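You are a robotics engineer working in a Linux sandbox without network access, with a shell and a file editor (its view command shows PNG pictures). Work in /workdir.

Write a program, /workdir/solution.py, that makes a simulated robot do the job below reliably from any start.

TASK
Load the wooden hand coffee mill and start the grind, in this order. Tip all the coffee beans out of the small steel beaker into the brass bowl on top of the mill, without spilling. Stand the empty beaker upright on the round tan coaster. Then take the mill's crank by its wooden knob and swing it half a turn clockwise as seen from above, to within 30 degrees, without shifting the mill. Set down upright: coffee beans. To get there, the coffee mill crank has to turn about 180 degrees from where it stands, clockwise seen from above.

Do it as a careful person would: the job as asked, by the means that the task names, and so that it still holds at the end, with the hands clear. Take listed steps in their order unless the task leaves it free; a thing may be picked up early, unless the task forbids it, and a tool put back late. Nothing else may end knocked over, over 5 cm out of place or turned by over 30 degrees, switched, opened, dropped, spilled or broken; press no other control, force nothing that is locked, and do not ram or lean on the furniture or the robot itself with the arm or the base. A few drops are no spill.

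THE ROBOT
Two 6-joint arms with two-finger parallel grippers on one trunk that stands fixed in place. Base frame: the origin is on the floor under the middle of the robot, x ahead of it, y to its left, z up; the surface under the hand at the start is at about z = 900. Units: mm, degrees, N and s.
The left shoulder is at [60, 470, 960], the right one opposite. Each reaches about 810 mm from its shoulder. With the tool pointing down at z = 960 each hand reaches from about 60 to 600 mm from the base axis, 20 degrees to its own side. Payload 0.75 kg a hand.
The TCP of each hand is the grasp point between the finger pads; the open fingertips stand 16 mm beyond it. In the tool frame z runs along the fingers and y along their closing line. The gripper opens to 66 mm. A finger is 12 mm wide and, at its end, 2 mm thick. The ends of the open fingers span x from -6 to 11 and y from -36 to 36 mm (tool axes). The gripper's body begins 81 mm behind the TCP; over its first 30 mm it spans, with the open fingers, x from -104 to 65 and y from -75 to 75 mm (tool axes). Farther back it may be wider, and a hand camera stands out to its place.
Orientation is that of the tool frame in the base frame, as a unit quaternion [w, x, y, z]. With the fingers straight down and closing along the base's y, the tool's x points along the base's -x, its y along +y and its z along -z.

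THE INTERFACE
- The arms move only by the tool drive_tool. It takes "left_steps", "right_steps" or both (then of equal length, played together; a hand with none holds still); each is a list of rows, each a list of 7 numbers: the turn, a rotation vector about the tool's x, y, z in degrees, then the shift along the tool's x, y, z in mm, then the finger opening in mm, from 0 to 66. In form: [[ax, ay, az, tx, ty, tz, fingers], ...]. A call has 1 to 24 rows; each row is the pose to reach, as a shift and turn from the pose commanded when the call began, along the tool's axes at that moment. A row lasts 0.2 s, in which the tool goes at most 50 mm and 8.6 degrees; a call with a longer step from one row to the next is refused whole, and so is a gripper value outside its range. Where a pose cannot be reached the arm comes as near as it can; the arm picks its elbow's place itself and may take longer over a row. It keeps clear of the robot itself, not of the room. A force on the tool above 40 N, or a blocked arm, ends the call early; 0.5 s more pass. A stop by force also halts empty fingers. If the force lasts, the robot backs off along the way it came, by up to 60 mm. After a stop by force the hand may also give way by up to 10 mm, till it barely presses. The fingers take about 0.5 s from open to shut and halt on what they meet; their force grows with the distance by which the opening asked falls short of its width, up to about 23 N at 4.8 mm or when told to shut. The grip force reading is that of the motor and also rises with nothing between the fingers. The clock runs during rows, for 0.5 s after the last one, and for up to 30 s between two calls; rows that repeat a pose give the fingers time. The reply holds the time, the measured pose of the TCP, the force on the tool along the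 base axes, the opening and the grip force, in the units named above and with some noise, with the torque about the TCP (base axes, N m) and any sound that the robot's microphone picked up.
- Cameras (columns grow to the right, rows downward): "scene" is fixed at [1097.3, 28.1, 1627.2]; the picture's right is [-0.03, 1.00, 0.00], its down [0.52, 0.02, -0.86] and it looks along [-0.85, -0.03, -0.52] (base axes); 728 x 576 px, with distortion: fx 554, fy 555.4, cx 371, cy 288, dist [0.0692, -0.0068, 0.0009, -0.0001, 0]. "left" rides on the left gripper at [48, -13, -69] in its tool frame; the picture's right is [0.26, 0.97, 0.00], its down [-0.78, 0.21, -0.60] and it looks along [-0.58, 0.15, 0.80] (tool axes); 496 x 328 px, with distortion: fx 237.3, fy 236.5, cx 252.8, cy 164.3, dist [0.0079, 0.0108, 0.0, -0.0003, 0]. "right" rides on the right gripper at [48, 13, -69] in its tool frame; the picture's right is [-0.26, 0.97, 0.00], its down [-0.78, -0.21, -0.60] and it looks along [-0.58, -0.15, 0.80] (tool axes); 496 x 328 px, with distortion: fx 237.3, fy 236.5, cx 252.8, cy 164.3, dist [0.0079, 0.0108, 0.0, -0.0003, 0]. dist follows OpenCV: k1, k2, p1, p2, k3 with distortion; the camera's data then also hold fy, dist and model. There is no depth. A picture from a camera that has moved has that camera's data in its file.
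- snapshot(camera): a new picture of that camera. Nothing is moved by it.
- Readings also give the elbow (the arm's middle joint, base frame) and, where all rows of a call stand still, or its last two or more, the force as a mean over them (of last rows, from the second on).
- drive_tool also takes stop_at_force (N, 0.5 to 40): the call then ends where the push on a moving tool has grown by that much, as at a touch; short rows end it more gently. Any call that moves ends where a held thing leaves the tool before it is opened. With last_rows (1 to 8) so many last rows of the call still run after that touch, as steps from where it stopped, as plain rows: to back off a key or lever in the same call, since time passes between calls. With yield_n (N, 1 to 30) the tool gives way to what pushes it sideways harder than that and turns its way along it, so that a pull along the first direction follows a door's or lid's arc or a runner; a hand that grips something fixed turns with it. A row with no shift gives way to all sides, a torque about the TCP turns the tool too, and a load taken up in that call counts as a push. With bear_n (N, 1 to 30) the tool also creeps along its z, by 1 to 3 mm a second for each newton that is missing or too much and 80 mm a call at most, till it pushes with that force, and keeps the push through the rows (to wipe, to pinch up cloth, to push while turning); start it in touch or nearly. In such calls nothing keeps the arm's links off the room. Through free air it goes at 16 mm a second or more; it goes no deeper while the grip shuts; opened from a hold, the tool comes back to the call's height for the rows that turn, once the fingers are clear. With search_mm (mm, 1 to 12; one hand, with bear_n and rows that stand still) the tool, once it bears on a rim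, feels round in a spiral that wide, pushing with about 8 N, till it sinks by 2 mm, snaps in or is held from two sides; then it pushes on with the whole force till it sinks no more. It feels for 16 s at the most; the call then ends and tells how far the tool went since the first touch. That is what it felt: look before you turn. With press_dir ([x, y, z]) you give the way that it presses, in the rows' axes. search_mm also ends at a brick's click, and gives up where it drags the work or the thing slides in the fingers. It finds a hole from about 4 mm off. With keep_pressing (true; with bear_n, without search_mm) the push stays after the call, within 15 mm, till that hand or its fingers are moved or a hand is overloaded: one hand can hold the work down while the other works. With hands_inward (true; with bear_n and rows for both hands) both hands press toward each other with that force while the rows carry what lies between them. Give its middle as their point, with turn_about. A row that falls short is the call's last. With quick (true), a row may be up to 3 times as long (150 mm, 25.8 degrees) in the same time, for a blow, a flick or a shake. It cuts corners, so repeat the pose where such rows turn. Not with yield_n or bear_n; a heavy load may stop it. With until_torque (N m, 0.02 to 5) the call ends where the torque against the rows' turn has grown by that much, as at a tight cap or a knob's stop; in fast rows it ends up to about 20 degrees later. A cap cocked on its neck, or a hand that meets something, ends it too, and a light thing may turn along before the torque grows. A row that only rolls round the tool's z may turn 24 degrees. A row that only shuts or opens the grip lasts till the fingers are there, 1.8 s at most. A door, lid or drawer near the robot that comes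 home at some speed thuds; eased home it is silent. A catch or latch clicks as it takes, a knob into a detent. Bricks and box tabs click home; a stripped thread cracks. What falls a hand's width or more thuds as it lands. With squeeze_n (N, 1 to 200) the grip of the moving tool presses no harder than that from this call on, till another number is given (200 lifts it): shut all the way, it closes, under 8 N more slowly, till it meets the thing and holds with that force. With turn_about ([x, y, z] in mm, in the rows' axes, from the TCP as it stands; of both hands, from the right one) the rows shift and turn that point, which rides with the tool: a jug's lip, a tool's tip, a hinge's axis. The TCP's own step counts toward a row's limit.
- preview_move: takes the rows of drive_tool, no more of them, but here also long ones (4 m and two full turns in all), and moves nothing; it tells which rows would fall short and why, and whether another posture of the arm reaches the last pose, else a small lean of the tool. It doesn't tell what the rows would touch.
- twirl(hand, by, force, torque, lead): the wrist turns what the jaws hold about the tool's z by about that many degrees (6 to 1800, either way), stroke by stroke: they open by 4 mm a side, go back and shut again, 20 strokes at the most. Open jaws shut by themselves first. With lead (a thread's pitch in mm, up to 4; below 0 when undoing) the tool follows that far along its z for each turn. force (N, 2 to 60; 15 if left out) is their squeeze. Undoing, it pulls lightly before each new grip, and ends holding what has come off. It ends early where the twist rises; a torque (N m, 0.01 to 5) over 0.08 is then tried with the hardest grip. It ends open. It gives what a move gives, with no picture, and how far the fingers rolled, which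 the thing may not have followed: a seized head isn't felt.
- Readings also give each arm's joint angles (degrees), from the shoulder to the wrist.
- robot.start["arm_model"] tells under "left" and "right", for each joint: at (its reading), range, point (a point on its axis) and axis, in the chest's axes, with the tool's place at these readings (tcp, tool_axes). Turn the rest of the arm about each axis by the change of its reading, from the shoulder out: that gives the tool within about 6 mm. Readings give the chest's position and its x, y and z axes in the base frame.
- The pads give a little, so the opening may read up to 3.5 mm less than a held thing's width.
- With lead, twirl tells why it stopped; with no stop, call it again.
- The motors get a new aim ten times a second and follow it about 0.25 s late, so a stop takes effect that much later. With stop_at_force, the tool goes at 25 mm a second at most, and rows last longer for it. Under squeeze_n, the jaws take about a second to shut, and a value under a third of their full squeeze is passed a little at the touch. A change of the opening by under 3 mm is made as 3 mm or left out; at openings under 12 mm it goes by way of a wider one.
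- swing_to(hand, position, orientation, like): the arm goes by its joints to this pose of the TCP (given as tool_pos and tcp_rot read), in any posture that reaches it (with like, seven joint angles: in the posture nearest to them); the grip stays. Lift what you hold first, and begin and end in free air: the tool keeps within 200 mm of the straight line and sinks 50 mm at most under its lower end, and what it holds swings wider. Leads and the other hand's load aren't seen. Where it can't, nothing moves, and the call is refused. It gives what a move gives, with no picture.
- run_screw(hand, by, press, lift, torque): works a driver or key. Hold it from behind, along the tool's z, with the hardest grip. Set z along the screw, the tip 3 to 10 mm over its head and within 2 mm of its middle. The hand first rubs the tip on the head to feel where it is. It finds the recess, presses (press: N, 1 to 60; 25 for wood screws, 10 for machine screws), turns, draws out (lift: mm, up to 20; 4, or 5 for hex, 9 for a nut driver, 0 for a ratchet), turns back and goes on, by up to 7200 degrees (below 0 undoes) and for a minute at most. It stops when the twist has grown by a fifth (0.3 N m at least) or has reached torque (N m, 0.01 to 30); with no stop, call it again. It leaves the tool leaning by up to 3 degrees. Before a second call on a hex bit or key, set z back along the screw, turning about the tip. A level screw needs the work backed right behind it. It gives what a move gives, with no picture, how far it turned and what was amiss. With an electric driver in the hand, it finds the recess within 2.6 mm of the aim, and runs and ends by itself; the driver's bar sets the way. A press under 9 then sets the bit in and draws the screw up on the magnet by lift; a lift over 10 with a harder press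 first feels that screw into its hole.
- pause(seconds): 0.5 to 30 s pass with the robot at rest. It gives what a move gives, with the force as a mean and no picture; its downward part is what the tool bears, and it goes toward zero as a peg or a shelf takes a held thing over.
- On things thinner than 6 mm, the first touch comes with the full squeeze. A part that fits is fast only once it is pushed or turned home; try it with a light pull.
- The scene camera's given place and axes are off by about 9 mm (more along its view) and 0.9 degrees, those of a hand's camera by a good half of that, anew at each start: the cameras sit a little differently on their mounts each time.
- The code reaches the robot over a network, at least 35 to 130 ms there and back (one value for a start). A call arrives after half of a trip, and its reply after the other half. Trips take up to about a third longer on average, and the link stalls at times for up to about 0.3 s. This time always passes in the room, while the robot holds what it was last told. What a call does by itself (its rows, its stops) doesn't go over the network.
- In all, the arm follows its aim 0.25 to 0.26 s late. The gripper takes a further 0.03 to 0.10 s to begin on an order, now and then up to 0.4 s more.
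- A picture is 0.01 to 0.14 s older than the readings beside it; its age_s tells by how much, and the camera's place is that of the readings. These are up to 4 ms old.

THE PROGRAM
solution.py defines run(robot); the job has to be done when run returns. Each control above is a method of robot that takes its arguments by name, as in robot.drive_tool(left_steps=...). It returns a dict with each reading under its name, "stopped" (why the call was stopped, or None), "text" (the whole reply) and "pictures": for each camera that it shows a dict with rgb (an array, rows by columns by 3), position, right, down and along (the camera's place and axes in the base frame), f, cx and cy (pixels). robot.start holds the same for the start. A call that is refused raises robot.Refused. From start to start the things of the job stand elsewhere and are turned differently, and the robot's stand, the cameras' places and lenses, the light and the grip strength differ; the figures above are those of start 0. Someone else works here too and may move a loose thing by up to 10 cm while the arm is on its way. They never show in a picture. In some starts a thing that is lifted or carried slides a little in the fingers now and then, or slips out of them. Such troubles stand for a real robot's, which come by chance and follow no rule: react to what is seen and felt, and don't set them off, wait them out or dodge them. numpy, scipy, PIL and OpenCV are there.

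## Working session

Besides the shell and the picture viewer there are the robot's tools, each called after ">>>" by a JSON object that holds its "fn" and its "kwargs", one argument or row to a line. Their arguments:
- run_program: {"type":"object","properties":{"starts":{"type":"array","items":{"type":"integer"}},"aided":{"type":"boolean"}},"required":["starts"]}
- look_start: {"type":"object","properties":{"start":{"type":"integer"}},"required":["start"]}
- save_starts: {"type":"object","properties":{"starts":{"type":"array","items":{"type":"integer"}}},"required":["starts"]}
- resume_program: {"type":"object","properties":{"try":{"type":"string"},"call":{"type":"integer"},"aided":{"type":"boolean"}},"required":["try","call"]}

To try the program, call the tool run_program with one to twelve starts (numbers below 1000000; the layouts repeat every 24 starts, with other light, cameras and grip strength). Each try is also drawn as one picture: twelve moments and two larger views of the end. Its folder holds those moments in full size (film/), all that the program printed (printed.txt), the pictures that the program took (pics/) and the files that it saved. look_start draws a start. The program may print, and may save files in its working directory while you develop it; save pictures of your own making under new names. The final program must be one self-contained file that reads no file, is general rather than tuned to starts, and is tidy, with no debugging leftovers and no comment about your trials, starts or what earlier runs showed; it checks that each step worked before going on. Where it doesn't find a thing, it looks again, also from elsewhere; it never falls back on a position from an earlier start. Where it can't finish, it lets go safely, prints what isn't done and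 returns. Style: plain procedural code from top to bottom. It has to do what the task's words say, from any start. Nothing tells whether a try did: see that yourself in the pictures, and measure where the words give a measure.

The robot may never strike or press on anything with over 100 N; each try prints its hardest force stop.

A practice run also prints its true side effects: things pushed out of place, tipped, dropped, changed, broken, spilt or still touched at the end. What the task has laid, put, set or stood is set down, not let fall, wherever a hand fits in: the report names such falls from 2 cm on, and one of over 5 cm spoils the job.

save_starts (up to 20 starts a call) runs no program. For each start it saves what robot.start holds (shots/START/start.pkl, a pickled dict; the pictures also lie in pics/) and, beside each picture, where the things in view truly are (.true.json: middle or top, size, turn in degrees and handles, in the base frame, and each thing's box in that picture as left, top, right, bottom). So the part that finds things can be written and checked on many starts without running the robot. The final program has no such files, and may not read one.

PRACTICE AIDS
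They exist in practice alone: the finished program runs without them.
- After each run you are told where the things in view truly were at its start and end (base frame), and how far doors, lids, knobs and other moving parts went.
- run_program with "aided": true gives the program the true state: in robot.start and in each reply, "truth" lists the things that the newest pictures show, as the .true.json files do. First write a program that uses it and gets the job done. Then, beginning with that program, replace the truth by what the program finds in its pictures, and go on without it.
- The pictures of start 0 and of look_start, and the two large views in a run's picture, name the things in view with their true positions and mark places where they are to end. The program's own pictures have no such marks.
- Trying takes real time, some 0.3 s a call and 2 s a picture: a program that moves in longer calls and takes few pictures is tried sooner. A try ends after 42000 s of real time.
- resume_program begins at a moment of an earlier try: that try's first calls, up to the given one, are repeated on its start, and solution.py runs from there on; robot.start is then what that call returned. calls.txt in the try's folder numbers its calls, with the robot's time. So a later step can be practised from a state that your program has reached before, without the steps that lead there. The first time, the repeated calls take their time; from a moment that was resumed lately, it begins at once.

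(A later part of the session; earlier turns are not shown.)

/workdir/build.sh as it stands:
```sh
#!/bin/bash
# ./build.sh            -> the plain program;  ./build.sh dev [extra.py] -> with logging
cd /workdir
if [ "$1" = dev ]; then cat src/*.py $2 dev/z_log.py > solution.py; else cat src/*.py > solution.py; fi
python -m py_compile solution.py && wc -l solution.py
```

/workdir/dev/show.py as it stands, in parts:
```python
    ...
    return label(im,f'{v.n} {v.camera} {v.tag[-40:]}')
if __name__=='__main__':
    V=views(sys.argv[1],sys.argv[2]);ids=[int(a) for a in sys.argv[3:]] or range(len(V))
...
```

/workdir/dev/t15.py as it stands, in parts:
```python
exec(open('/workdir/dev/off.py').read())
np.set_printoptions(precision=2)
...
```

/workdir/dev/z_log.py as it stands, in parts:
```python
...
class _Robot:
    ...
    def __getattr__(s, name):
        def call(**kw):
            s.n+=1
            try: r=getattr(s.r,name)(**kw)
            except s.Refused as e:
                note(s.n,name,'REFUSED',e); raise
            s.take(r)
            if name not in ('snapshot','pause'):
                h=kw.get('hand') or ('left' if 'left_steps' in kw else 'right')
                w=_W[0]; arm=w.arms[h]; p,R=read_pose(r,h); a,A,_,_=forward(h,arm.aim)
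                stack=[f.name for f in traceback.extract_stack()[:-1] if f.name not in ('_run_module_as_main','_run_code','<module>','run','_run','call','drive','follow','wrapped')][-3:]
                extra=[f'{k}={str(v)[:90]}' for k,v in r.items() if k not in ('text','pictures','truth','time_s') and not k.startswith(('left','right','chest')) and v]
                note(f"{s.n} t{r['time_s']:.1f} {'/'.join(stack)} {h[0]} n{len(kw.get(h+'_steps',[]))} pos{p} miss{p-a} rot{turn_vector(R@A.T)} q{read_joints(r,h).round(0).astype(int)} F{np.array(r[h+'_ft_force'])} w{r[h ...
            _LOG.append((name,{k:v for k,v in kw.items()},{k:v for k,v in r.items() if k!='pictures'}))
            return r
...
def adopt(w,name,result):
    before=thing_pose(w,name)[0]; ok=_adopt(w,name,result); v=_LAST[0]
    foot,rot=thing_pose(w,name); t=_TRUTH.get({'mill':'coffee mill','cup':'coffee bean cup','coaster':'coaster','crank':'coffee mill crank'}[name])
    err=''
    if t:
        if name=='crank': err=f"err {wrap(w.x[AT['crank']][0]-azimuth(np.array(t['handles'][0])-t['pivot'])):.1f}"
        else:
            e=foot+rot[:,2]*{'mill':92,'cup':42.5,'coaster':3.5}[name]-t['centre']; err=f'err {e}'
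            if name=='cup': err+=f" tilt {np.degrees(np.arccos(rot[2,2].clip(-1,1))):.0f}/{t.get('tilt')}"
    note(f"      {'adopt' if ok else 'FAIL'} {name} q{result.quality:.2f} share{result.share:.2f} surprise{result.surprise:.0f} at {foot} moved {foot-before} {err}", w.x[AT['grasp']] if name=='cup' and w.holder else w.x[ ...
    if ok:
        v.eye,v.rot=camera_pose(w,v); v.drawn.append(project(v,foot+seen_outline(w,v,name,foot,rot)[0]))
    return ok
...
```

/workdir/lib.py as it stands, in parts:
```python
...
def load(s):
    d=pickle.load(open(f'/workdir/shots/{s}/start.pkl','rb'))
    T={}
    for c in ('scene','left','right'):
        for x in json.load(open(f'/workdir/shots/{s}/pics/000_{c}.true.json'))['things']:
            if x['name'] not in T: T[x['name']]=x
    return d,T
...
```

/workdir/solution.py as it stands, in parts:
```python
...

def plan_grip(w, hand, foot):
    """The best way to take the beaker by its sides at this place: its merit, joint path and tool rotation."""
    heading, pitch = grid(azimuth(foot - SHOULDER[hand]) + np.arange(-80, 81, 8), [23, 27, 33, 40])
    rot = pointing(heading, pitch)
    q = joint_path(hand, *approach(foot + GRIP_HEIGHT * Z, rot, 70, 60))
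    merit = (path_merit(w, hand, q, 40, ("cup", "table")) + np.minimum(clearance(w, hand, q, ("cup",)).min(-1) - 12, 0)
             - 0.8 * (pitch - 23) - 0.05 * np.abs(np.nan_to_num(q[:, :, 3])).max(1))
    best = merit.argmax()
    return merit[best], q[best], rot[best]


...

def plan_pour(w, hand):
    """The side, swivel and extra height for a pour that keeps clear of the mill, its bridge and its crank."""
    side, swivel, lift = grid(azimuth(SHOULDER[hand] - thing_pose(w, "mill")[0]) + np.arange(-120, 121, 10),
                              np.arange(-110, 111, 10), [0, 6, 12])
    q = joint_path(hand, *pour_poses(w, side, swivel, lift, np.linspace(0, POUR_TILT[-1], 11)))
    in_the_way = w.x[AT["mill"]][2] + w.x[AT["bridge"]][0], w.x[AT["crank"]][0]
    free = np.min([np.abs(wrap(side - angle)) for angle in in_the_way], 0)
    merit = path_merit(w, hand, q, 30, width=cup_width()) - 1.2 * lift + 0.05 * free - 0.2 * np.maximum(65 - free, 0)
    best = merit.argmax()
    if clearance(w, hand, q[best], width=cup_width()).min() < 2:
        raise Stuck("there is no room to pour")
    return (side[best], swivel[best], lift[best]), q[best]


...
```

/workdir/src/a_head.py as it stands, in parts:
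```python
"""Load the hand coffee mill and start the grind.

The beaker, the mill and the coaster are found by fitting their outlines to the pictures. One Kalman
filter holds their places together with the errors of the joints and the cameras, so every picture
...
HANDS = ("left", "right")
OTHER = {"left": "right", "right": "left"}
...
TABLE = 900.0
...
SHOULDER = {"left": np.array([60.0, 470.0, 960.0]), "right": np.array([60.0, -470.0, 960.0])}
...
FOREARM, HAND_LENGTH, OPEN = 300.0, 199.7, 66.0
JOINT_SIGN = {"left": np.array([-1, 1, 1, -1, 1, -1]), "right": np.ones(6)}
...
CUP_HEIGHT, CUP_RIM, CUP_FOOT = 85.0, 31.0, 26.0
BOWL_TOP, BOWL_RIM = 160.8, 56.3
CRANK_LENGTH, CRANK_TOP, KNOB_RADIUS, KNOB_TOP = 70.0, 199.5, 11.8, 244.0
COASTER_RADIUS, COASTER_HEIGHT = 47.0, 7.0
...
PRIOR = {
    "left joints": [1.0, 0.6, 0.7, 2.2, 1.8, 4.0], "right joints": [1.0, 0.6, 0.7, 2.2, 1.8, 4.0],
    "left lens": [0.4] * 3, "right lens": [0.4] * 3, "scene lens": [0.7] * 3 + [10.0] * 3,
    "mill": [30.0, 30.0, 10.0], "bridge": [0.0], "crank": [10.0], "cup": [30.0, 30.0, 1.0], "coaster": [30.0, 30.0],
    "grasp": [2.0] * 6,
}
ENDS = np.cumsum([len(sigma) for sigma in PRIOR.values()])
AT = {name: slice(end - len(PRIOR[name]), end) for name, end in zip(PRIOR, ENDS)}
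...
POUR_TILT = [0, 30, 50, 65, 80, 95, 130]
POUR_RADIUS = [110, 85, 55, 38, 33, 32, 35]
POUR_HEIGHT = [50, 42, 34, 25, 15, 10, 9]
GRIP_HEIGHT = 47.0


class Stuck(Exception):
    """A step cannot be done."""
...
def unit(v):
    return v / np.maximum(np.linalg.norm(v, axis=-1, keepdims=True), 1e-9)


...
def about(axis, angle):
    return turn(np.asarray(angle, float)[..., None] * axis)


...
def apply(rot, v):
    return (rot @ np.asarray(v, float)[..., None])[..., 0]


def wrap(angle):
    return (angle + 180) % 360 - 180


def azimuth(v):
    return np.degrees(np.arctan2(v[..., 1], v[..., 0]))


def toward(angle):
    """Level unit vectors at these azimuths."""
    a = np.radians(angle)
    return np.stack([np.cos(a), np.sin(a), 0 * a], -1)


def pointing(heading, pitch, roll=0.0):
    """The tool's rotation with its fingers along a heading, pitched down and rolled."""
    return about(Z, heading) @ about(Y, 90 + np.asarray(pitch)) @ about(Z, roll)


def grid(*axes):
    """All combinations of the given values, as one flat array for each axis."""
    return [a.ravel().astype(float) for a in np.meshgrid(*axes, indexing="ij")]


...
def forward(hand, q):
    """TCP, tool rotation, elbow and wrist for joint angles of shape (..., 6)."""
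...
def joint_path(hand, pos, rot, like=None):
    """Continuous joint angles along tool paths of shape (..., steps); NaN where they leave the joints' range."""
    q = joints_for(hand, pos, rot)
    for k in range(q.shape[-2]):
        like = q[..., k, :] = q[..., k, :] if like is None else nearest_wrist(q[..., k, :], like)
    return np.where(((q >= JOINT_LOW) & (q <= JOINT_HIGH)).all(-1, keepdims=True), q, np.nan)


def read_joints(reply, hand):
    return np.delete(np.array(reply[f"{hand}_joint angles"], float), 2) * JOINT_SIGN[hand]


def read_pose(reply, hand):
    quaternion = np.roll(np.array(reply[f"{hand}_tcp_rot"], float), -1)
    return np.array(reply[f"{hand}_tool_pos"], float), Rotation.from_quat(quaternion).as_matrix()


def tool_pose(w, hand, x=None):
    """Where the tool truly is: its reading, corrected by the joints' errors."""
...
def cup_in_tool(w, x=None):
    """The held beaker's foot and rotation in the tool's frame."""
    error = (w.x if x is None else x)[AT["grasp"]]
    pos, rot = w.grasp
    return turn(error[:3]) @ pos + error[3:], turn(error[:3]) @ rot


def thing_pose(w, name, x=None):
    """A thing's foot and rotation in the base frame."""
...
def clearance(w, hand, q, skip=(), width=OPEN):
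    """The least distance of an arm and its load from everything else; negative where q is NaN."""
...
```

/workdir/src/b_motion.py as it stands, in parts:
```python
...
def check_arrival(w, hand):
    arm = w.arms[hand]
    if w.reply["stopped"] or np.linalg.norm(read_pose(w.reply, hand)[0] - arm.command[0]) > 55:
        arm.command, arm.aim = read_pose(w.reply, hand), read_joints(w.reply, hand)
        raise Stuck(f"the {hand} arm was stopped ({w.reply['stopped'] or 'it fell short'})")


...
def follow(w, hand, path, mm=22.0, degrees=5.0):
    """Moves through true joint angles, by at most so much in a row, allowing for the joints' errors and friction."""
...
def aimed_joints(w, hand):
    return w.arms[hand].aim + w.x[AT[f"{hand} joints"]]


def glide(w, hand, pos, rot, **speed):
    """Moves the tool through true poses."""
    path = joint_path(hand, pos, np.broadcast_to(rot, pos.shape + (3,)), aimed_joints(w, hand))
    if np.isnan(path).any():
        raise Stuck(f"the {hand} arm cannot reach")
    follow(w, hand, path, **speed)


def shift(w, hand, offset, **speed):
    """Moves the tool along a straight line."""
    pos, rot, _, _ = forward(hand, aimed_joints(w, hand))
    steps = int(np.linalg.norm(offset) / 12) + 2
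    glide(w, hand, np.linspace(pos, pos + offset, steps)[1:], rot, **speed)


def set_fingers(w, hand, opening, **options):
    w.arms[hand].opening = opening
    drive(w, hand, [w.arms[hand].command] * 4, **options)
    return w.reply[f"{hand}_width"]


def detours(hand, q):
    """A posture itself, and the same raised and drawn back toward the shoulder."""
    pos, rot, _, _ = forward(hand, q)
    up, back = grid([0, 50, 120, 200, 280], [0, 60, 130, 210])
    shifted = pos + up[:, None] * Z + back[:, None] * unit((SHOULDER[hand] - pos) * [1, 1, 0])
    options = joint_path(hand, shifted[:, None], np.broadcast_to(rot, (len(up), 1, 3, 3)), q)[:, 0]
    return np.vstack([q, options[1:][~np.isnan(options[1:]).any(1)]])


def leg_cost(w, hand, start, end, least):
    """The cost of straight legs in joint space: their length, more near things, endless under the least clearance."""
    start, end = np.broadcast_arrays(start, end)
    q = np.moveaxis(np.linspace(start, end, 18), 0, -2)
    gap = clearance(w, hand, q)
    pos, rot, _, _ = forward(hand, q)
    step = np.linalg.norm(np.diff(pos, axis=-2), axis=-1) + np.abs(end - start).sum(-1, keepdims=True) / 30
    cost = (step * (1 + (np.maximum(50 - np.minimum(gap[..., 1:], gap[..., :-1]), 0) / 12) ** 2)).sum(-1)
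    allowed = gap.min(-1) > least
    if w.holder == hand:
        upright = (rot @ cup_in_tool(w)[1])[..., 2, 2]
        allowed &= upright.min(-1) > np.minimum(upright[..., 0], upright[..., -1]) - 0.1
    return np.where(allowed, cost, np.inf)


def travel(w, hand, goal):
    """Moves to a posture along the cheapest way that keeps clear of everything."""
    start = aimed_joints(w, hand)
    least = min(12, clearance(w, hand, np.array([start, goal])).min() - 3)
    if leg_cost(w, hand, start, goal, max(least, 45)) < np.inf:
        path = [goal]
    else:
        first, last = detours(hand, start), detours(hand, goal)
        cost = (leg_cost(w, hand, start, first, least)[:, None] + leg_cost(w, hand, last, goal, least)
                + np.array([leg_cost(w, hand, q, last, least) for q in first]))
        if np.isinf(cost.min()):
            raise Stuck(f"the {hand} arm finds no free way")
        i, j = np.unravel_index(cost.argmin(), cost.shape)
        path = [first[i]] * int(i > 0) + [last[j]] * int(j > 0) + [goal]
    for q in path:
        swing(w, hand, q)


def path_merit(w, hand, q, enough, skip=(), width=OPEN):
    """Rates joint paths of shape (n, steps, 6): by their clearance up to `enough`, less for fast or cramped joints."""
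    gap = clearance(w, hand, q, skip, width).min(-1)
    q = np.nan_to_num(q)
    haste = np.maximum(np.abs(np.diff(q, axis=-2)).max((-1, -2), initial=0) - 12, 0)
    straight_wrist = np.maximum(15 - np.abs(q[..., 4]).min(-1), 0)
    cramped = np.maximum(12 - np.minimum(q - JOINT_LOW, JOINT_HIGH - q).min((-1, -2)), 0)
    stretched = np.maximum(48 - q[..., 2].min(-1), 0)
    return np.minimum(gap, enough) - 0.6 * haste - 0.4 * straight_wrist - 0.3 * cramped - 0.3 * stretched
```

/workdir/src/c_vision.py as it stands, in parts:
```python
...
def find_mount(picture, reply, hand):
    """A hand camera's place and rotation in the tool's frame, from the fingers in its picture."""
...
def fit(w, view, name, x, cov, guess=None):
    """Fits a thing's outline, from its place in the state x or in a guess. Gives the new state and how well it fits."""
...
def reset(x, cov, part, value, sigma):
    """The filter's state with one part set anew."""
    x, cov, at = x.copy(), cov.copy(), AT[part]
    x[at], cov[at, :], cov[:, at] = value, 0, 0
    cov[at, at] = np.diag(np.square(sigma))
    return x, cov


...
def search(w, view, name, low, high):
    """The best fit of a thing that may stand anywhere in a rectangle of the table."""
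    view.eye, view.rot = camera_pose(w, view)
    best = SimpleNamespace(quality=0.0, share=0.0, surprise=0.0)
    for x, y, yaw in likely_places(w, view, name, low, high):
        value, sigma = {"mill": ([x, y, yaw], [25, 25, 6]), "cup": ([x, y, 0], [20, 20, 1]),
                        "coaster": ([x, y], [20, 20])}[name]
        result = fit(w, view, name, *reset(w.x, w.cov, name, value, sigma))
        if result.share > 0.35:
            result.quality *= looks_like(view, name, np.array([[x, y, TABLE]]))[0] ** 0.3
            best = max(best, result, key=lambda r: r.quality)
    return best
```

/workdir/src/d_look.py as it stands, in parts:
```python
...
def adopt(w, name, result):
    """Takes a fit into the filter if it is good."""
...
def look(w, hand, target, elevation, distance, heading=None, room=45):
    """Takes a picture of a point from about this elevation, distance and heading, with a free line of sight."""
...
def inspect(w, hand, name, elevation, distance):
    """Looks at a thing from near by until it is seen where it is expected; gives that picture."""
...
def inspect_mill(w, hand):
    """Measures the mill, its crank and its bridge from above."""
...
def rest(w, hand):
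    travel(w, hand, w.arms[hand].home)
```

```bash
cd /workdir && cat > src/e_job.py <<'E'

# ---------------------------------------------------------------- the beaker

def corner_path(pos, rot, back, up):
    """Tool poses (..., steps) that come `back` mm along the fingers' line to `pos`, and then rise by `up`."""
    offsets = (np.r_[np.linspace(-back, 0, 6), np.zeros(4)][:, None] * rot[..., None, :, 2]
               + np.r_[np.zeros(5), np.linspace(0, up, 5)][:, None] * Z)
    return pos[..., None, :] + offsets, np.broadcast_to(rot[..., None, :, :], offsets.shape + (3,))


def best_at_table(w, hand, pos, rot, penalty):
    """Of tool poses at a beaker that stands, the best one: its merit, its joint path in and up, and its rotation."""
    q = joint_path(hand, *corner_path(pos, rot, 70, 55))
    over_table = forward(hand, np.nan_to_num(q[:, 5]))[0][:, 2] - TABLE
    merit = (path_merit(w, hand, q, 40, ("cup", "table")) - penalty - 0.04 * np.abs(np.nan_to_num(q[..., 3])).max(1))
    best = merit.argmax()
    return SimpleNamespace(merit=merit[best], path=q[best], rot=rot[best])


def plan_grip(w, hand, foot):
    heading, pitch = grid(azimuth(foot - SHOULDER[hand]) + np.arange(-80, 81, 8), [23, 27, 33, 40])
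    return best_at_table(w, hand, foot + GRIP_HEIGHT * Z, pointing(heading, pitch), 0.8 * (pitch - 23))


def plan_set_down(w, hand, foot):
    held, lean = cup_in_tool(w)
    rot = about(Z, azimuth(foot - SHOULDER[hand]) + np.arange(-80, 81, 5) - azimuth(lean[2])) @ lean.T
    return best_at_table(w, hand, foot - rot @ held, rot, 0)


def holds_cup(w, hand):
    return abs(w.reply[f"{hand}_width"] - GRIP_WIDTH) < 7


def pick_cup(w, hand):
    """Takes the beaker by its sides and lifts it."""
    for _ in range(6):
        observe(w, inspect(w, hand, "cup", 55, 240), "mill")
        foot = thing_pose(w, "cup")[0]
        plan = plan_grip(w, hand, foot)
        if plan.merit < -20:
            raise Stuck("the beaker is out of reach")
        travel(w, hand, plan.path[0])
        for steps in (slice(0, 3), slice(3, 6)):
            if not observe(w, snapshot(w, hand), "cup") or np.linalg.norm(thing_pose(w, "cup")[0] - foot) > 15:
                break
            line = corner_path(thing_pose(w, "cup")[0] + GRIP_HEIGHT * Z, plan.rot, 70, 0)[0]
            glide(w, hand, line[steps], plan.rot, mm=8)
            settle(w, hand)
        else:
            set_fingers(w, hand, 0, squeeze_n=200)
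            if holds_cup(w, hand):
                pos, rot = tool_pose(w, hand)
                held = (thing_pose(w, "cup")[0] - pos) @ rot
                w.holder, w.grasp = hand, (held - Y * (held + GRIP_HEIGHT * rot[2])[1], rot.T)
                w.x, w.cov = reset(w.x, w.cov, "grasp", 0, PRIOR["grasp"])
                shift(w, hand, 20 * Z, mm=6)
                if holds_cup(w, hand):
                    shift(w, hand, 35 * Z, mm=10)
                    return
                w.holder = None
            set_fingers(w, hand, OPEN)
        follow(w, hand, plan.path[:1], mm=10)
    raise Stuck("the beaker cannot be picked up")


def observe_held(w, view):
    """Measures how the beaker sits in the fingers; it may have slid."""
    result = fit(w, view, "cup", w.x, w.cov)
    if result.quality > 0.7 and result.surprise < 25:
        return adopt(w, "cup", result)
    up = cup_in_tool(w)[1][:, 2]
    tries = [reset(w.x, w.cov, "grasp", w.x[AT["grasp"]] + np.r_[tip * Y, slide * up], [5.0] * 6)
             for tip, slide in zip(*grid([-15, 0, 15], [-14, -6, 2, 10]))]
    return adopt(w, "cup", max((fit(w, view, "cup", *state) for state in tries), key=lambda result: result.quality))


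def set_down(w, hand, foot, rot):
    """Lowers the held beaker until it stands, lets go and draws the hand back."""
    pos = foot - rot @ cup_in_tool(w)[0]
    glide(w, hand, np.linspace(pos + 40 * Z, pos + 7 * Z, 4), rot, mm=8)
    settle(w, hand)
    for _ in range(9):
        shift(w, hand, -3 * Z, mm=2)
        held_up = tool_pose(w, hand)[0][2] - forward(hand, aimed_joints(w, hand))[0][2]
        if held_up > 3.5:
            break
    else:
        raise Stuck("the beaker finds no ground")
    shift(w, hand, (held_up - 1.5) * Z, mm=2)
    place = thing_pose(w, "cup")[0]
    set_fingers(w, hand, OPEN)
    w.holder = None
    w.x, w.cov = reset(w.x, w.cov, "cup", [place[0], place[1], foot[2] - TABLE], [3, 3, 0.5])
    shift(w, hand, -70 * rot[:, 2], mm=8)


def hand_over(w):
    """Passes the beaker to the other hand by way of a free spot on the table."""
    giver, taker = w.holder, OTHER[w.holder]
    spots = np.stack(grid([330, 365, 400], np.arange(-200, 201, 25), [TABLE]), 1)
    for name, room in (("mill", 145), ("coaster", 95)):
        spots = spots[np.linalg.norm(spots - thing_pose(w, name)[0], axis=1) > room]
    spot = max(spots, key=lambda s: min(plan_set_down(w, giver, s).merit, plan_grip(w, taker, s).merit) - 0.02 * s[0])
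    plan = plan_set_down(w, giver, spot)
    if plan.merit < -10:
        raise Stuck("there is no spot that both hands reach")
    travel(w, giver, plan.path[-1])
    set_down(w, giver, spot, plan.rot)
    rest(w, giver)
    pick_cup(w, taker)


def stand_on_coaster(w):
    """Stands the held beaker on the coaster and checks that it is there."""
    for _ in range(6):
        hand, watcher = w.holder, OTHER[w.holder]
        top = thing_pose(w, "coaster")[0] + COASTER_HEIGHT * Z
        plan = plan_set_down(w, hand, top)
        if plan.merit < 12:
            hand_over(w)
            continue
        travel(w, hand, plan.path[-1])
        observe_held(w, inspect(w, watcher, "coaster", 45, 260))
        rest(w, watcher)
        if np.linalg.norm(thing_pose(w, "coaster")[0][:2] - top[:2]) > 20:
            continue
        set_down(w, hand, thing_pose(w, "coaster")[0] + COASTER_HEIGHT * Z, plan.rot)
        observe(w, inspect(w, hand, "cup", 60, 240), "coaster")
        if np.linalg.norm(w.x[AT["cup"]][:2] - w.x[AT["coaster"]]) < 14:
            return rest(w, hand)
        pick_cup(w, hand)
    raise Stuck("the beaker does not come to stand on the coaster")


# ---------------------------------------------------------------- the pour

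def pour_poses(w, side, swivel, lift, tilt):
    """Tool poses (..., tilts) that pour from one side of the bowl; `swivel` is the hand's angle round the beaker."""
    foot, lean = cup_in_tool(w)
    side, swivel, lift = (np.asarray(value, float)[..., None] for value in (side, swivel, lift))
    lip = (thing_pose(w, "mill")[0] + toward(side) * np.interp(tilt, POUR_TILT, POUR_RADIUS)[:, None]
           + (BOWL_TOP + lift + np.interp(tilt, POUR_TILT, POUR_HEIGHT))[..., None] * Z)
    cup = about(Z, side + 180) @ about(Y, tilt)
    rot = cup @ about(Z, -swivel - azimuth(lean[2])) @ lean.T
    return lip - apply(cup, [CUP_RIM, 0, CUP_HEIGHT]) - apply(rot, foot), rot


def plan_pour(w, hand):
    """The side, swivel and extra height for a pour that keeps clear of the mill, its bridge and its crank."""
    mill = thing_pose(w, "mill")[0]
    side, swivel, lift = grid(azimuth(SHOULDER[hand] - mill) + np.arange(-120, 121, 10), np.arange(-110, 111, 10),
                              [0, 6, 12])
    q = joint_path(hand, *pour_poses(w, side, swivel, lift, np.linspace(0, POUR_TILT[-1], 11)))
    in_the_way = w.x[AT["mill"]][2] + w.x[AT["bridge"]][0], w.x[AT["crank"]][0]
    free = np.min([np.abs(wrap(side - angle)) for angle in in_the_way], 0)
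    beyond = np.maximum(forward(hand, np.nan_to_num(q))[3][..., 0].max(1) - mill[0] + 50, 0)
    merit = (path_merit(w, hand, q, 30, width=GRIP_WIDTH) - 1.2 * lift + 0.05 * free - 0.2 * np.maximum(65 - free, 0)
             - 0.03 * beyond)
    best = merit.argmax()
    if clearance(w, hand, q[best], width=GRIP_WIDTH).min() < 2:
        raise Stuck("there is no room to pour")
    return (side[best], swivel[best], lift[best]), q[best]


def pour(w):
    """Tips the beans into the bowl while the other hand's camera watches."""
    hand, watcher = w.holder, OTHER[w.holder]
    rest(w, watcher)
    way, path = plan_pour(w, hand)
    travel(w, hand, path[0])
    target = thing_pose(w, "mill")[0] + BOWL_TOP * Z + 45 * toward(way[0])
    view = look(w, watcher, target, 52, 240, way[0])
    observe(w, view, "mill")
    observe_held(w, view)
    for first, last, degrees in ((0, 45, 4), (45, 70, 3), (70, 90, 1.2), (90, 105, 1.2), (105, 130, 1.2)):
        glide(w, hand, *pour_poses(w, *way, np.arange(first + 5, last + 1, 5.0)), degrees=degrees, mm=8)
        settle(w, hand)
        view = snapshot(w, watcher)
        observe(w, view, "mill")
        observe_held(w, view)
    glide(w, hand, *pour_poses(w, *way, np.arange(125, 44, -5.0)), degrees=4, mm=10)
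    view = snapshot(w, watcher)
    observe(w, view, "mill")
    observe_held(w, view)
    glide(w, hand, *pour_poses(w, *way, np.arange(40, -1, -5.0)))
    rest(w, watcher)


# ---------------------------------------------------------------- the crank

def stroke_poses(w, heading, pitch, sweep, along):
    """Tool poses (..., steps) that come down on the knob, take it clockwise by `sweep` and rise again.

    The hand turns with the crank by the share `along`; `heading` is its heading halfway.
    """
    share = np.r_[0, 0, np.linspace(0, 1, 13), 1, 1]
    height = KNOB_GRIP + np.r_[50, 25, np.zeros(13), 25, 50]
    pos = thing_pose(w, "mill")[0] + CRANK_LENGTH * toward(w.x[AT["crank"]][0] - sweep * share) + height[:, None] * Z
    heading, pitch = (np.asarray(value, float)[..., None] for value in (heading, pitch))
    rot = pointing(heading - along * sweep * (share - 0.5), pitch + 0 * share)
    return pos - 3 * rot[..., 2] - 3 * rot[..., 0], rot


def plan_stroke(w, hand, sweep, along):
    heading, pitch = grid(azimuth(thing_pose(w, "mill")[0] - SHOULDER[hand]) + np.arange(-60, 61, 6), np.arange(10, 66, 5))
    q = joint_path(hand, *stroke_poses(w, heading, pitch, sweep, along))
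    merit = path_merit(w, hand, q, 16, ("crank",), 40) - 0.03 * np.abs(np.nan_to_num(q[..., 3])).max(1)
    best = merit.argmax()
    return SimpleNamespace(merit=merit[best], path=q[best], way=(heading[best], pitch[best], sweep, along))


def turn_crank(w):
    """Takes the crank by its knob half a turn clockwise."""
    hand = max(HANDS, key=lambda h: plan_stroke(w, h, 180, 0).merit)
    inspect_mill(w, hand)
    plan = plan_stroke(w, hand, 180, 0)
    travel(w, hand, plan.path[0])
    observe(w, snapshot(w, hand), "mill")
    pos, rot = stroke_poses(w, *plan.way)
    glide(w, hand, pos[:3], rot[:3], mm=8)
    settle(w, hand)
    set_fingers(w, hand, 0, squeeze_n=8)
    glide(w, hand, pos[3:-2], rot[3:-2], mm=4)
    set_fingers(w, hand, OPEN)
    glide(w, hand, pos[-2:], rot[-2:], mm=8)
    inspect_mill(w, hand)
    rest(w, hand)


# ---------------------------------------------------------------- the job

def begin(robot):
    """The program's knowledge of the world, before it has seen anything."""
    start = robot.start
    w = SimpleNamespace(robot=robot, reply=start, x=np.zeros(ENDS[-1]), known=set(), holder=None, grasp=None,
                        cov=np.diag(np.concatenate(list(PRIOR.values())) ** 2), pictured={}, mounts={}, arms={})
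    for hand in HANDS:
        q = w.pictured[hand] = read_joints(start, hand)
        w.mounts[hand] = find_mount(start["pictures"][hand], start, hand)
        w.arms[hand] = SimpleNamespace(command=None, aim=q, home=q, sense=np.zeros(6), trim=np.zeros(6), opening=OPEN)
    return w


def run(robot):
    w = begin(robot)
    for name in ("mill", "cup", "coaster"):
        find(w, name)
    observe(w, inspect_mill(w, "left"), "coaster")
    rest(w, "left")
    pick_cup(w, "right")
    pour(w)
    stand_on_coaster(w)
    turn_crank(w)
E
python - <<'E'
p='/workdir/src/a_head.py';s=open(p).read()
s=s.replace("GRIP_HEIGHT = 47.0\n","GRIP_HEIGHT, GRIP_WIDTH, KNOB_GRIP = 47.0, 55.0, 226.0\n")
open(p,'w').write(s)
p='/workdir/src/e_job.py';s=open(p).read()
s=s.replace("    over_table = forward(hand, np.nan_to_num(q[:, 5]))[0][:, 2] - TABLE\n","")
s=s.replace('''merit = (path_merit(w, hand, q, 40, ("cup", "table")) - penalty - 0.04 * np.abs(np.nan_to_num(q[..., 3])).max(1))''','''merit = path_merit(w, hand, q, 40, ("cup", "table")) - penalty - 0.04 * np.abs(np.nan_to_num(q[..., 3])).max(1)''')
open(p,'w').write(s)
p='/workdir/src/c_vision.py';s=open(p).read()
s=s.replace('''        value, sigma = {"mill": ([x, y, yaw], [25, 25, 6]), "cup": ([x, y, 0], [20, 20, 1]),
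''','''        raised = COASTER_HEIGHT * ("coaster" in w.known and np.linalg.norm(w.x[AT["coaster"]] - [x, y]) < 35)
        value, sigma = {"mill": ([x, y, yaw], [25, 25, 6]), "cup": ([x, y, raised], [20, 20, 1]),
''')
open(p,'w').write(s)
E
cat > dev/kinsim.py <<'E'
"""Runs the job with perfect arms and stubbed vision, to test the planning."""
exec(open('/workdir/dev/off.py').read())
import traceback
LINE=[];S=SimpleNamespace()
class Kin:
    class Refused(Exception): pass
    def __init__(s,d): s.start=d;s.r={k:v for k,v in d.items() if k!='pictures'};s.n=0
    def sync(s,h):
        w=S.w;a=w.arms[h];q=a.aim;p,R,_,_=forward(h,q)
        if w.holder==h:
            f,l=cup_in_tool(w);ground=907 if np.linalg.norm((p+R@f)[:2]-S.T['coaster'])<40 else 900
            p=p+Z*max(0,ground-(p+R@f)[2])
        s.r=dict(s.r);s.r[h+'_joint angles']=np.insert(q*JOINT_SIGN[h],2,0).tolist();s.r[h+'_tool_pos']=p.tolist();s.r[h+'_tcp_rot']=np.roll(Rotation.from_matrix(R).as_quat(),1).tolist()
        s.r[h+'_width']=66. if a.opening>60 else 55. if p[2]<1060 or w.holder==h else 22.;s.r['stopped']=None;s.n+=1;return s.r
    def swing_to(s,hand,**k):
        w=S.w;q0=read_joints(s.r,hand);g=clearance(w,hand,np.linspace(q0,w.arms[hand].aim,40));S.gap=min(S.gap,g[3:-3].min()-min(0,min(g[0],g[-1])-20)*0)
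        if g.min()<10: LINE.append(f'[swing {hand[0]} gap {g.min():.0f} ends {g[0]:.0f} {g[-1]:.0f}]')
        return s.sync(hand)
    def drive_tool(s,**k): return s.sync('left' if 'left_steps' in k else 'right')
    def pause(s,**k): return s.r
def snapshot(w,camera): return SimpleNamespace(camera=camera)
def put(w,name):
    if name=='cup' and name in w.known: return True
    w.x[AT[name]]=S.T[name];w.known.add(name);return True
def find(w,name): put(w,name)
def observe(w,view,name): return put(w,name)
def observe_held(w,view): return True
def find_crank(w,view):
    if 'crank' not in w.known: put(w,'crank')
    return True
def find_bridge(w,view): w.x[AT['bridge']]=180
def settle(w,hand,tolerance=0): pass
_begin=begin
def begin(r): S.w=_begin(r);return S.w
def spy(name,fmt):
    f=globals()[name]
    def g(*a,**k):
        r=f(*a,**k)
        if sys._getframe(1).f_code.co_name!='<lambda>': LINE.append(fmt(a,r))
        return r
    globals()[name]=g
hd=lambda a,r:f'{wrap(azimuth(r.rot[:,2])-azimuth(a[2]-SHOULDER[a[1]])):.0f}/{-np.degrees(np.arcsin(r.rot[2,2])):.0f}'
spy('plan_grip',lambda a,r:f'grip{a[1][0].upper()} {r.merit:.0f} {hd(a,r)}')
spy('plan_set_down',lambda a,r:f'set{a[1][0].upper()} {r.merit:.0f} {hd(a,r)}@{a[2][0]:.0f},{a[2][1]:.0f}')
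spy('plan_pour',lambda a,r:f'pour {wrap(r[0][0]-a[0].x[AT["mill"]][2]):.0f}/{r[0][1]:.0f}/{r[0][2]:.0f} g{clearance(a[0],a[1],r[1],width=55).min():.0f} q5 {np.abs(r[1][:,4]).min():.0f}')
spy('plan_stroke',lambda a,r:f'crank{a[1][0].upper()} {r.merit:.0f} {r.way[0]:.0f}/{r.way[1]:.0f}')
def simulate(s,shake=0,seed=0):
    d,T=load(s);m=T['coffee mill'];rng=np.random.default_rng(seed*100+s)
    S.T={'mill':np.r_[m['centre'][:2],m['yaw']-90],'crank':m['yaw']-40,'cup':np.r_[T['coffee bean cup']['centre'][:2],0],'coaster':np.array(T['coaster']['centre'][:2])}
    while shake:
        n=rng.choice(['mill','cup','coaster']);new=dict(S.T);new[n]=new[n].copy();new[n][:2]+=toward(rng.uniform(0,360))[:2]*rng.uniform(.5,1)*shake
        D=lambda a,b:np.linalg.norm(new[a][:2]-new[b][:2])
        if D('mill','cup')>125 and D('mill','coaster')>135 and D('cup','coaster')>90 and 280<new[n][0]<570: S.T=new;LINE.append(f'{n}{new[n][:2].astype(int)}');break
    S.gap=999;r=Kin(d)
    try: run(r)
    except Stuck as e: LINE.append(f'STUCK {e} in '+'/'.join(f.name for f in traceback.extract_tb(e.__traceback__)[2:]))
    print(s,' | '.join(LINE),f'| gap {S.gap:.0f} n {r.n}',flush=True);LINE.clear()
if __name__=='__main__':
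    for s in range(int(sys.argv[1]),int(sys.argv[2])): simulate(s,float(sys.argv[3]) if len(sys.argv)>3 else 0,int(sys.argv[4]) if len(sys.argv)>4 else 0)
E
time (python dev/kinsim.py 0 12 > /tmp/k1 2>&1 & python dev/kinsim.py 12 24 > /tmp/k2 2>&1; wait); cat /tmp/k1 /tmp/k2 | cut -c1-330
```

```text
0 gripR 39 0/23 | pour -65/40/0 g7 q5 52 | setR 37 -30/23@398,158 | crankR 13 51/30 | STUCK the right arm was stopped (it fell short) in turn_crank/glide/follow/drive/check_arrival | gap 31 n 48
1 gripR 37 16/23 | pour -83/40/0 g7 q5 63 | setR -130 -80/23@332,288 | setR 39 0/23@330,-50 | gripL 37 72/23 | setL 38 -80/23@332,288 | STUCK the left arm finds no free way in stand_on_coaster/travel | gap 27 n 47
2 gripR 38 80/23 | pour -51/40/0 g7 q5 42 | setR 37 -35/23@418,123 | crankR 16 42/40 | STUCK the right arm was stopped (it fell short) in turn_crank/glide/follow/drive/check_arrival | gap 28 n 49
3 gripR 39 0/23 | pour -46/50/0 g5 q5 41 | setR 37 -55/23@306,115 | STUCK the right arm finds no free way in stand_on_coaster/travel | gap 32 n 24
4 gripR 38 80/23 | pour -48/40/0 g6 q5 42 | setR 36 -25/23@374,183 | crankR 16 50/40 | STUCK the right arm was stopped (it fell short) in turn_crank/glide/follow/drive/check_arrival | gap 28 n 47
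5 gripR 40 0/23 | STUCK there is no room to pour in pour/g/plan_pour | gap 32 n 12
6 gripR 38 -80/23 | pour -58/40/0 g7 q5 52 | STUCK the right arm finds no free way in pour/travel | gap 27 n 11
7 gripR 39 0/23 | pour -75/40/0 g7 q5 59 | setR 37 -45/23@377,112 | STUCK the right arm finds no free way in stand_on_coaster/travel | gap 33 n 26
8 gripR 38 80/23 | pour -83/30/0 g7 q5 64 | setR 37 -60/23@410,50 | STUCK the right arm finds no free way in stand_on_coaster/travel | gap 28 n 24
9 gripR 39 0/23 | pour -44/60/0 g4 q5 29 | setR -130 -80/23@500,177 | setR 38 0/23@330,0 | gripL 38 0/23 | setL 38 0/23@500,177 | crankR 8 65/10 | STUCK the right arm was stopped (it fell short) in turn_crank/glide/follow/drive/check_arrival | gap 32 n 66
10 gripR 39 0/23 | pour -60/50/0 g7 q5 41 | setR 27 -30/23@478,123 | crankR -2 64/10 | STUCK the right arm was stopped (it fell short) in turn_crank/glide/follow/drive/check_arrival | gap 27 n 48
11 gripR 39 0/23 | pour -51/50/0 g7 q5 40 | setR 38 0/23@291,13 | crankR 12 72/15 | STUCK the right arm was stopped (it fell short) in turn_crank/glide/follow/drive/check_arrival | gap 32 n 45
12 gripR 38 -80/23 | pour -68/30/0 g7 q5 65 | STUCK the right arm finds no free way in pour/travel | gap 27 n 11
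13 gripR 40 0/23 | pour -48/50/0 g6 q5 40 | setR -130 -80/23@445,233 | setR 38 0/23@330,0 | gripL 38 0/23 | setL 39 0/23@445,233 | crankR 13 66/15 | STUCK the right arm was stopped (it fell short) in turn_crank/glide/follow/drive/check_arrival | gap 32 n 67
14 gripR 38 -80/23 | pour -55/30/0 g7 q5 65 | STUCK the right arm finds no free way in pour/travel | gap 28 n 11
15 gripR 38 -80/23 | pour -48/50/0 g6 q5 40 | STUCK the right arm finds no free way in pour/travel | gap 28 n 11
16 gripR 38 0/23 | pour -61/50/0 g7 q5 40 | setR 37 -60/23@321,89 | STUCK the right arm finds no free way in stand_on_coaster/travel | gap 32 n 24
17 gripR 38 -80/23 | pour -52/40/0 g7 q5 42 | STUCK the right arm finds no free way in pour/travel | gap 28 n 11
18 gripR 38 -80/23 | pour -48/60/0 g6 q5 41 | STUCK the right arm finds no free way in pour/travel | gap 28 n 11
19 gripR 38 -80/23 | STUCK there is no room to pour in pour/g/plan_pour | gap 28 n 11
20 gripR 37 72/23 | pour -70/60/0 g7 q5 29 | setR 37 -50/23@420,74 | crankR -11 52/15 | STUCK the right arm was stopped (it fell short) in turn_crank/glide/follow/drive/check_arrival | gap 22 n 47
21 gripR 37 80/23 | pour -84/30/0 g7 q5 64 | setR 31 -40/23@507,72 | STUCK the right arm finds no free way in stand_on_coaster/travel | gap 28 n 25
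22 gripR 38 -80/23 | pour -84/30/0 g7 q5 74 | STUCK the right arm finds no free way in pour/travel | gap 28 n 11
23 gripR 39 0/23 | pour -47/50/0 g6 q5 39 | setR -130 -80/23@425,206 | setR 38 -10/23@330,25 | gripL 39 0/23 | setL 39 0/23@425,206 | crankR 14 63/20 | STUCK the right arm was stopped (it fell short) in turn_crank/glide/follow/drive/check_arrival | gap 32 n 67
real	0m27.928s
user	0m47.020s
sys	0m1.612s
```

```bash
cd /workdir && python - <<'E'
p='src/b_motion.py';s=open(p).read()
a=s.index('def detours');b=s.index('def leg_cost')
s=s[:a]+'''def detours(hand, q):
    """A posture itself, and the same raised, drawn back toward the shoulder and turned to point away from it."""
    pos, rot, _, _ = forward(hand, q)
    up, back, straighten = grid([0, 50, 120, 200, 280], [0, 70, 160], [0, 1])
    outward = unit((pos - SHOULDER[hand]) * [1, 1, 0])
    shifted = pos + up[:, None] * Z - back[:, None] * outward
    turned = about(Z, straighten * wrap(azimuth(outward) - azimuth(rot[:, 2]))) @ rot
    options = joint_path(hand, shifted[1:, None], turned[1:, None], q)[:, 0]
    return np.vstack([q, options[~np.isnan(options).any(1)]])


'''+s[b:]
s=s.replace('''    if w.holder == hand:
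        upright = (rot @ cup_in_tool(w)[1])[..., 2, 2]
        allowed &= upright.min(-1) > np.minimum(upright[..., 0], upright[..., -1]) - 0.1
''','''    if w.holder == hand:
        upright = (rot @ cup_in_tool(w)[1])[..., 2, 2].min(-1)
        allowed &= (upright > 0.8) | ("pour" in w.done)
        cost += 1500 * (1 - upright)
''')
s=s.replace('''    if leg_cost(w, hand, start, goal, max(least, 45)) < np.inf:
        path = [goal]''','''    if not w.holder == hand and leg_cost(w, hand, start, goal, 45) < np.inf:
        path = [goal]''')
s=s.replace("0.4 * straight_wrist","0.15 * straight_wrist")
open(p,'w').write(s)
p='src/e_job.py';s=open(p).read()
s=s.replace("holder=None, grasp=None,","holder=None, grasp=None, done=set(),")
s=s.replace('''    glide(w, hand, *pour_poses(w, *way, np.arange(40, -1, -5.0)))
''','''    glide(w, hand, *pour_poses(w, *way, np.arange(40, -1, -5.0)))
    w.done.add("pour")
''')
s=s.replace('''    merit = (path_merit(w, hand, q, 30, width=GRIP_WIDTH) - 1.2 * lift + 0.05 * free - 0.2 * np.maximum(65 - free, 0)
             - 0.03 * beyond)
''','''    merit = (path_merit(w, hand, q, 30, width=GRIP_WIDTH) - 1.2 * lift + 0.05 * free - 0.2 * np.maximum(65 - free, 0)
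             - 0.03 * beyond - 4 * np.maximum(5 - clearance(w, hand, q, width=GRIP_WIDTH).min(1), 0))
''')
open(p,'w').write(s)
p='dev/kinsim.py';s=open(p).read()
s=s.replace("def settle(","def check_arrival(w,hand): pass\ndef settle(")
open(p,'w').write(s)
E
cat > kin.sh <<'E'
cd /workdir; (python dev/kinsim.py 0 12 $@ > /tmp/k1 2>&1 & python dev/kinsim.py 12 24 $@ > /tmp/k2 2>&1; wait); cat /tmp/k1 /tmp/k2 | cut -c1-330
E
chmod +x kin.sh; ./kin.sh; ./build.sh dev
```

```text
0 gripR 39 0/23 | pour -65/40/0 g7 q5 52 | setR 37 -30/23@398,158 | crankR 13 51/30 | gap 31 n 53
1 gripR 37 16/23 | pour -83/40/0 g7 q5 63 | setR -126 -80/23@332,288 | setR 38 0/23@330,150 | gripL 39 0/23 | setL 38 -80/23@332,288 | crankR 11 46/30 | gap 28 n 77
2 gripR 38 80/23 | pour -51/40/0 g7 q5 42 | setR 37 -35/23@418,123 | crankR 16 42/40 | gap 28 n 55
3 gripR 39 0/23 | pour -46/50/0 g5 q5 41 | setR 38 0/23@306,115 | crankR 12 63/15 | gap 33 n 53
4 gripR 38 80/23 | pour -48/40/0 g6 q5 42 | setR 36 -25/23@374,183 | crankR 16 50/40 | gap 28 n 53
5 gripR 40 0/23 | pour -63/60/0 g7 q5 13 | setR 36 -25/23@358,194 | crankR 16 51/35 | gap 32 n 53
6 gripR 38 -80/23 | pour -58/40/0 g7 q5 52 | setR 39 0/23@292,65 | crankR 15 46/35 | gap 28 n 54
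7 gripR 40 0/23 | pour -75/40/0 g7 q5 59 | setR 37 -45/23@377,112 | crankR 15 42/35 | gap 30 n 55
8 gripR 38 80/23 | pour -83/30/0 g7 q5 64 | setR 37 -60/23@410,50 | crankR 16 33/40 | gap 28 n 53
9 gripR 40 0/23 | pour -44/60/0 g4 q5 29 | setR -126 -80/23@500,177 | setR 39 0/23@330,0 | gripL 39 0/23 | setL 39 0/23@500,177 | crankR 8 65/10 | gap 33 n 73
10 gripR 39 0/23 | pour -60/50/0 g7 q5 41 | setR 27 -30/23@478,123 | crankR -2 64/10 | gap 28 n 53
11 gripR 39 0/23 | pour -51/50/0 g7 q5 40 | setR 39 0/23@291,13 | crankR 12 72/15 | gap 33 n 52
12 gripR 38 -80/23 | pour -68/30/0 g7 q5 65 | setR -126 -80/23@312,261 | setR 37 -50/23@330,125 | gripL 40 0/23 | setL 38 -80/23@312,261 | crankR 16 45/35 | gap 28 n 79
13 gripR 40 0/23 | pour -48/50/0 g6 q5 40 | setR -126 -80/23@445,233 | setR 39 0/23@330,0 | gripL 39 0/23 | setL 40 0/23@445,233 | crankR 13 66/15 | gap 33 n 73
14 gripR 38 -80/23 | pour -55/30/0 g7 q5 65 | setR 24 -50/23@374,132 | crankR 16 50/35 | gap 28 n 55
15 gripR 38 -80/23 | pour -48/50/0 g6 q5 40 | setR 37 -25/23@392,166 | crankR 12 68/15 | gap 28 n 55
16 gripR 38 0/23 | pour -61/50/0 g7 q5 40 | setR 38 0/23@321,89 | crankR 4 77/10 | gap 30 n 52
17 gripR 38 -80/23 | pour -52/40/0 g7 q5 42 | setR -14 -35/23@498,102 | setR 39 0/23@330,75 | gripL 40 0/23 | setL 39 0/23@498,102 | crankR 16 44/35 | gap 28 n 76
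18 gripR 38 -80/23 | pour -48/60/0 g6 q5 41 | setR -126 -80/23@416,217 | setR 39 0/23@330,0 | gripL 39 0/23 | setL 40 0/23@416,217 | crankL 12 -45/30 | gap 23 n 74
19 gripR 38 -80/23 | STUCK there is no room to pour in pour/g/plan_pour | gap 28 n 12
20 gripR 37 72/23 | pour -70/60/0 g7 q5 29 | setR 37 -50/23@420,74 | crankR -11 52/15 | gap 22 n 53
21 gripR 37 80/23 | pour -84/30/0 g7 q5 64 | setR 31 -40/23@507,72 | crankR 16 41/40 | gap 28 n 54
22 gripR 38 -80/23 | pour -84/30/0 g7 q5 74 | setR 37 -55/23@321,108 | crankR 16 45/35 | gap 28 n 56
23 gripR 39 0/23 | pour -47/50/0 g6 q5 39 | setR -126 -80/23@425,206 | setR 39 0/23@330,75 | gripL 40 0/23 | setL 40 0/23@425,206 | crankR 14 63/20 | gap 33 n 73
1276 solution.py
```

>>> {"fn": "run_program", "kwargs": {
  "starts": [0],
  "aided": true
}}

```text
start 0: the program ran to its end; ended at 39 s after 30 calls; force stops 0; side effects: bean cup is still touched; picture: runs/012_start0/film.png
truly, at the start (base frame, mm): coffee bean cup middle [333.0, -164.0, 943.0], turned 158.0 degrees; coffee mill middle [470.0, -63.0, 992.0], turned 90.0 degrees; coaster middle [398.0, 158.0, 903.0], turned -1.0 degrees; coffee mill crank middle [505.0, -21.0, 1113.0], turned to 40.0 degrees (shut 0.0, open 360.0); egg cup middle [330.0, -613.0, 924.0], turned 90.0 degrees; water jug middle [581.0, -392.0, 975.0], turned -100.0 degrees; kitchen scale tare button middle [569.0, 345.0, 919.0], slid to -0.0 (shut 0.0, open 2.0); wooden spoon middle [560.0, -640.0, 908.0], turned -87.0 degrees; kitchen scale middle [655.0, 400.0, 909.0], turned -90.0 degrees
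truly, at the end (base frame, mm): coffee bean cup middle [388.0, -274.0, 1035.0], turned 142.0 degrees; coffee mill middle [470.0, -63.0, 992.0], turned 90.0 degrees; coaster middle [398.0, 158.0, 903.0], turned -1.0 degrees; coffee mill crank middle [505.0, -21.0, 1113.0], turned to 40.0 degrees (shut 0.0, open 360.0); water jug middle [581.0, -392.0, 975.0], turned -100.0 degrees; coffee grounds box middle [486.0, -63.0, 940.0], turned 90.0 degrees; pasta dough middle [645.0, -180.0, 917.0], turned -90.0 degrees; dough plate middle [645.0, -180.0, 908.0], turned -90.0 degrees; cream jug middle [723.0, -371.0, 955.0], turned -70.0 degrees; egg cup middle [330.0, -613.0, 924.0], turned 90.0 degrees; kitchen scale tare button middle [569.0, 345.0, 919.0], slid to -0.0 (shut 0.0, open 2.0); kitchen scale middle [655.0, 400.0, 909.0], turned -90.0 degrees; juice glass middle [725.0, -10.0, 943.0], turned -90.0 degrees
truly, parts that move: coffee mill crank turns from 0 (shut) to 360 (open) degrees: 40 at the start, 40 to 40 on the way, 40 at the end; kitchen scale tare button slides from 0 (shut) to 2 (open) mm: -0 at the start, -0 to -0 on the way, -0 at the end
^^^^^^^^^^^^^^^^^^^^^^^^^^^^^^^^^^^^^^^^^^^^^^^^^
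  File "solution.py", line 1228, in call
    try: r=getattr(s.r,name)(**kw)
           ~~~~~~~~~~~~~~~~~^^^^^^
    return self._answer()
           ~~~~~~~~~~~~^^
Refused: it found no way there; nothing moved
```

```bash
cd /workdir && grep -v "^ *\(File\|\^\|~\)" runs/012_start0/log.txt | tail -22 | cut -c1-200; python - <<'E'
import pickle
L=pickle.load(open('runs/012_start0/log.pkl','rb'))[0]
for n,k,r in L[-3:]: print(n,k)
print([r['text'] for n,k,r in L if n=='swing_to'][-1])
E
```

```text
      adopt cup q0.84 share0.76 surprise0 at [ 332.7 -163.4  900. ] moved [-3.   3.4 -0. ] err [-0.3  0.6 -0.5] tilt 0/0 
24 t31.1 pick_cup/glide r n6 pos[ 342.5 -174.6  941.2] miss[-0.2  1.1 -0.4] rot[ 0.1 -0.   0. ] q[ 48  -3 145   6 -28  -2] F[-10.6  -8.1   3.3] w65.9 g0.0
25 t32.7 pick_cup/set_fingers r n4 pos[ 344.2 -174.3  942.2] miss[1.5 1.4 0.6] rot[ 0.3 -0.1 -0.3] q[ 48  -3 145   6 -28  -2] F[-4.7 -6.5  3.9] w54.4 g22.5
26 t34.0 pick_cup/shift/glide r n4 pos[ 341.6 -176.1  958.3] miss[-0.4 -1.1 -3.4] rot[-0.4  0.5 -0.3] q[ 48  -7 144   8 -22  -3] F[ -2.3  -0.2 -13. ] w54.1 g22.7
27 t35.8 pick_cup/shift/glide r n6 pos[ 340.4 -174.7  993. ] miss[-0.4 -1.1 -3.7] rot[-0.5  0.7 -0.1] q[ 47 -13 141   8 -13  -4] F[ -0.8   0.  -12.8] w55.7 g23.0
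28 t36.5 rest/travel/swing l n0 pos[ 297.8  473.7 1159.8] miss[-1.3  1.5  0.5] rot[ 0.  -0.3  0.2] q[  0 -20  91   1 109   2] F[9.3 1.7 6.5] w65.9 g0.1
29 t39.0 pour/travel/swing r n0 pos[ 396.  -280.7 1066.2] miss[-0.7  1.1 -2.2] rot[-0.1  0.4  0.2] q[ 29 -26 136   6   4  -2] F[  0.4   1.1 -11.7] w55.4 g23.3
30 swing_to REFUSED it found no way there; nothing moved
Traceback (most recent call last):
Refused: it found no way there; nothing moved

joints [ 0.6  0.2  0.  -1.3 -0.1 -1.5] [ 1.5 -0.1  0.  -3.3 -1.5 -0.1] cpu 8
drive_tool {'right_steps': [[-0.09056898429115864, 0.003505546227203653, 0.033541057368702665, -5.370162040980464, 0.5541964034993754, -2.4333195557704594, 0.0], [-0.19263983233732576, 0.007484241283126174, 0.06638020855023345, -10.712323742782392, 1.1400645972416001, -5.022112475656525, 0.0], [-0.28433791848149786, 0.01072106017736749, 0.09472024459875626, -16.075482567907436, 1.697645807790046, -7.457215513903242, 0.0], [-0.39058443740790577, 0.014274943937824563, 0.12255119975026006, -21.41307884893219, 2.2976387936758265, -10.047904434126519, 0.0], [-0.4833168657619972, 0.017134208101537273, 0.14572269775474558, -26.76997766644584, 2.8583097808621334, -12.484472274658406, 0.0], [-0.5952707805047703, 0.020028539715285426, 0.16861659379435692, -32.10350635654956, 3.477782657837074, -15.076218168371268, 0.0]]}
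swing_to {'hand': 'left', 'position': [293.43108636431054, 472.8159566563249, 1164.860208757857], 'orientation': [0.007693342913022362, 0.014043401529972067, 0.9997864194217453, 0.013065637685795599], 'like': [0.4795386761531034, -19.515988534632903, 0.0, 90.7905590514005, -1.2816724721963044, 108.98127511918673, -1.6737328949371126]}
swing_to {'hand': 'right', 'position': [397.1838954830014, -282.5137604395698, 1083.2393963835898], 'orientation': [0.5343273763303404, -0.18401515065858678, 0.8099025008600657, 0.1571324865603657], 'like': [29.092373019650925, -25.840973196556817, 0.0, 136.46163606604463, 3.3014019083548742, 3.61211565325528, 0.2100321610087208]}
time_s: 39.0
left_tool_pos: [297.7, 473.0, 1159.7]
left_tcp_rot: [0.0, 0.013, 1.0, 0.011]
left_ft_force: [7.0, 1.9, 2.4]
left_ft_torque: [-0.1, -0.33, -0.02]
left_width: 65.9
left_finger_force: 0.1
left_joint angles: [0.4, -19.9, 0.0, 91.1, -1.4, 108.9, -1.6]
left_elbow: [14.0, 470.1, 1261.8]
right_tool_pos: [396.0, -280.7, 1066.2]
right_tcp_rot: [0.517, -0.188, 0.82, 0.155]
right_ft_force: [0.4, 1.1, -11.7]
right_ft_torque: [0.19, -0.27, -0.04]
right_width: 55.4
right_finger_force: 23.3
right_joint angles: [29.2, -25.7, 0.0, 136.5, 6.1, 3.9, -2.5]
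right_elbow: [-7.0, -507.1, 1256.0]
chest position: [-0.1, 0.0, 959.8]
chest axes: [[1.0, 0.0, 0.0], [0.0, 1.0, 0.0], [0.0, 0.0, 1.0]]
```

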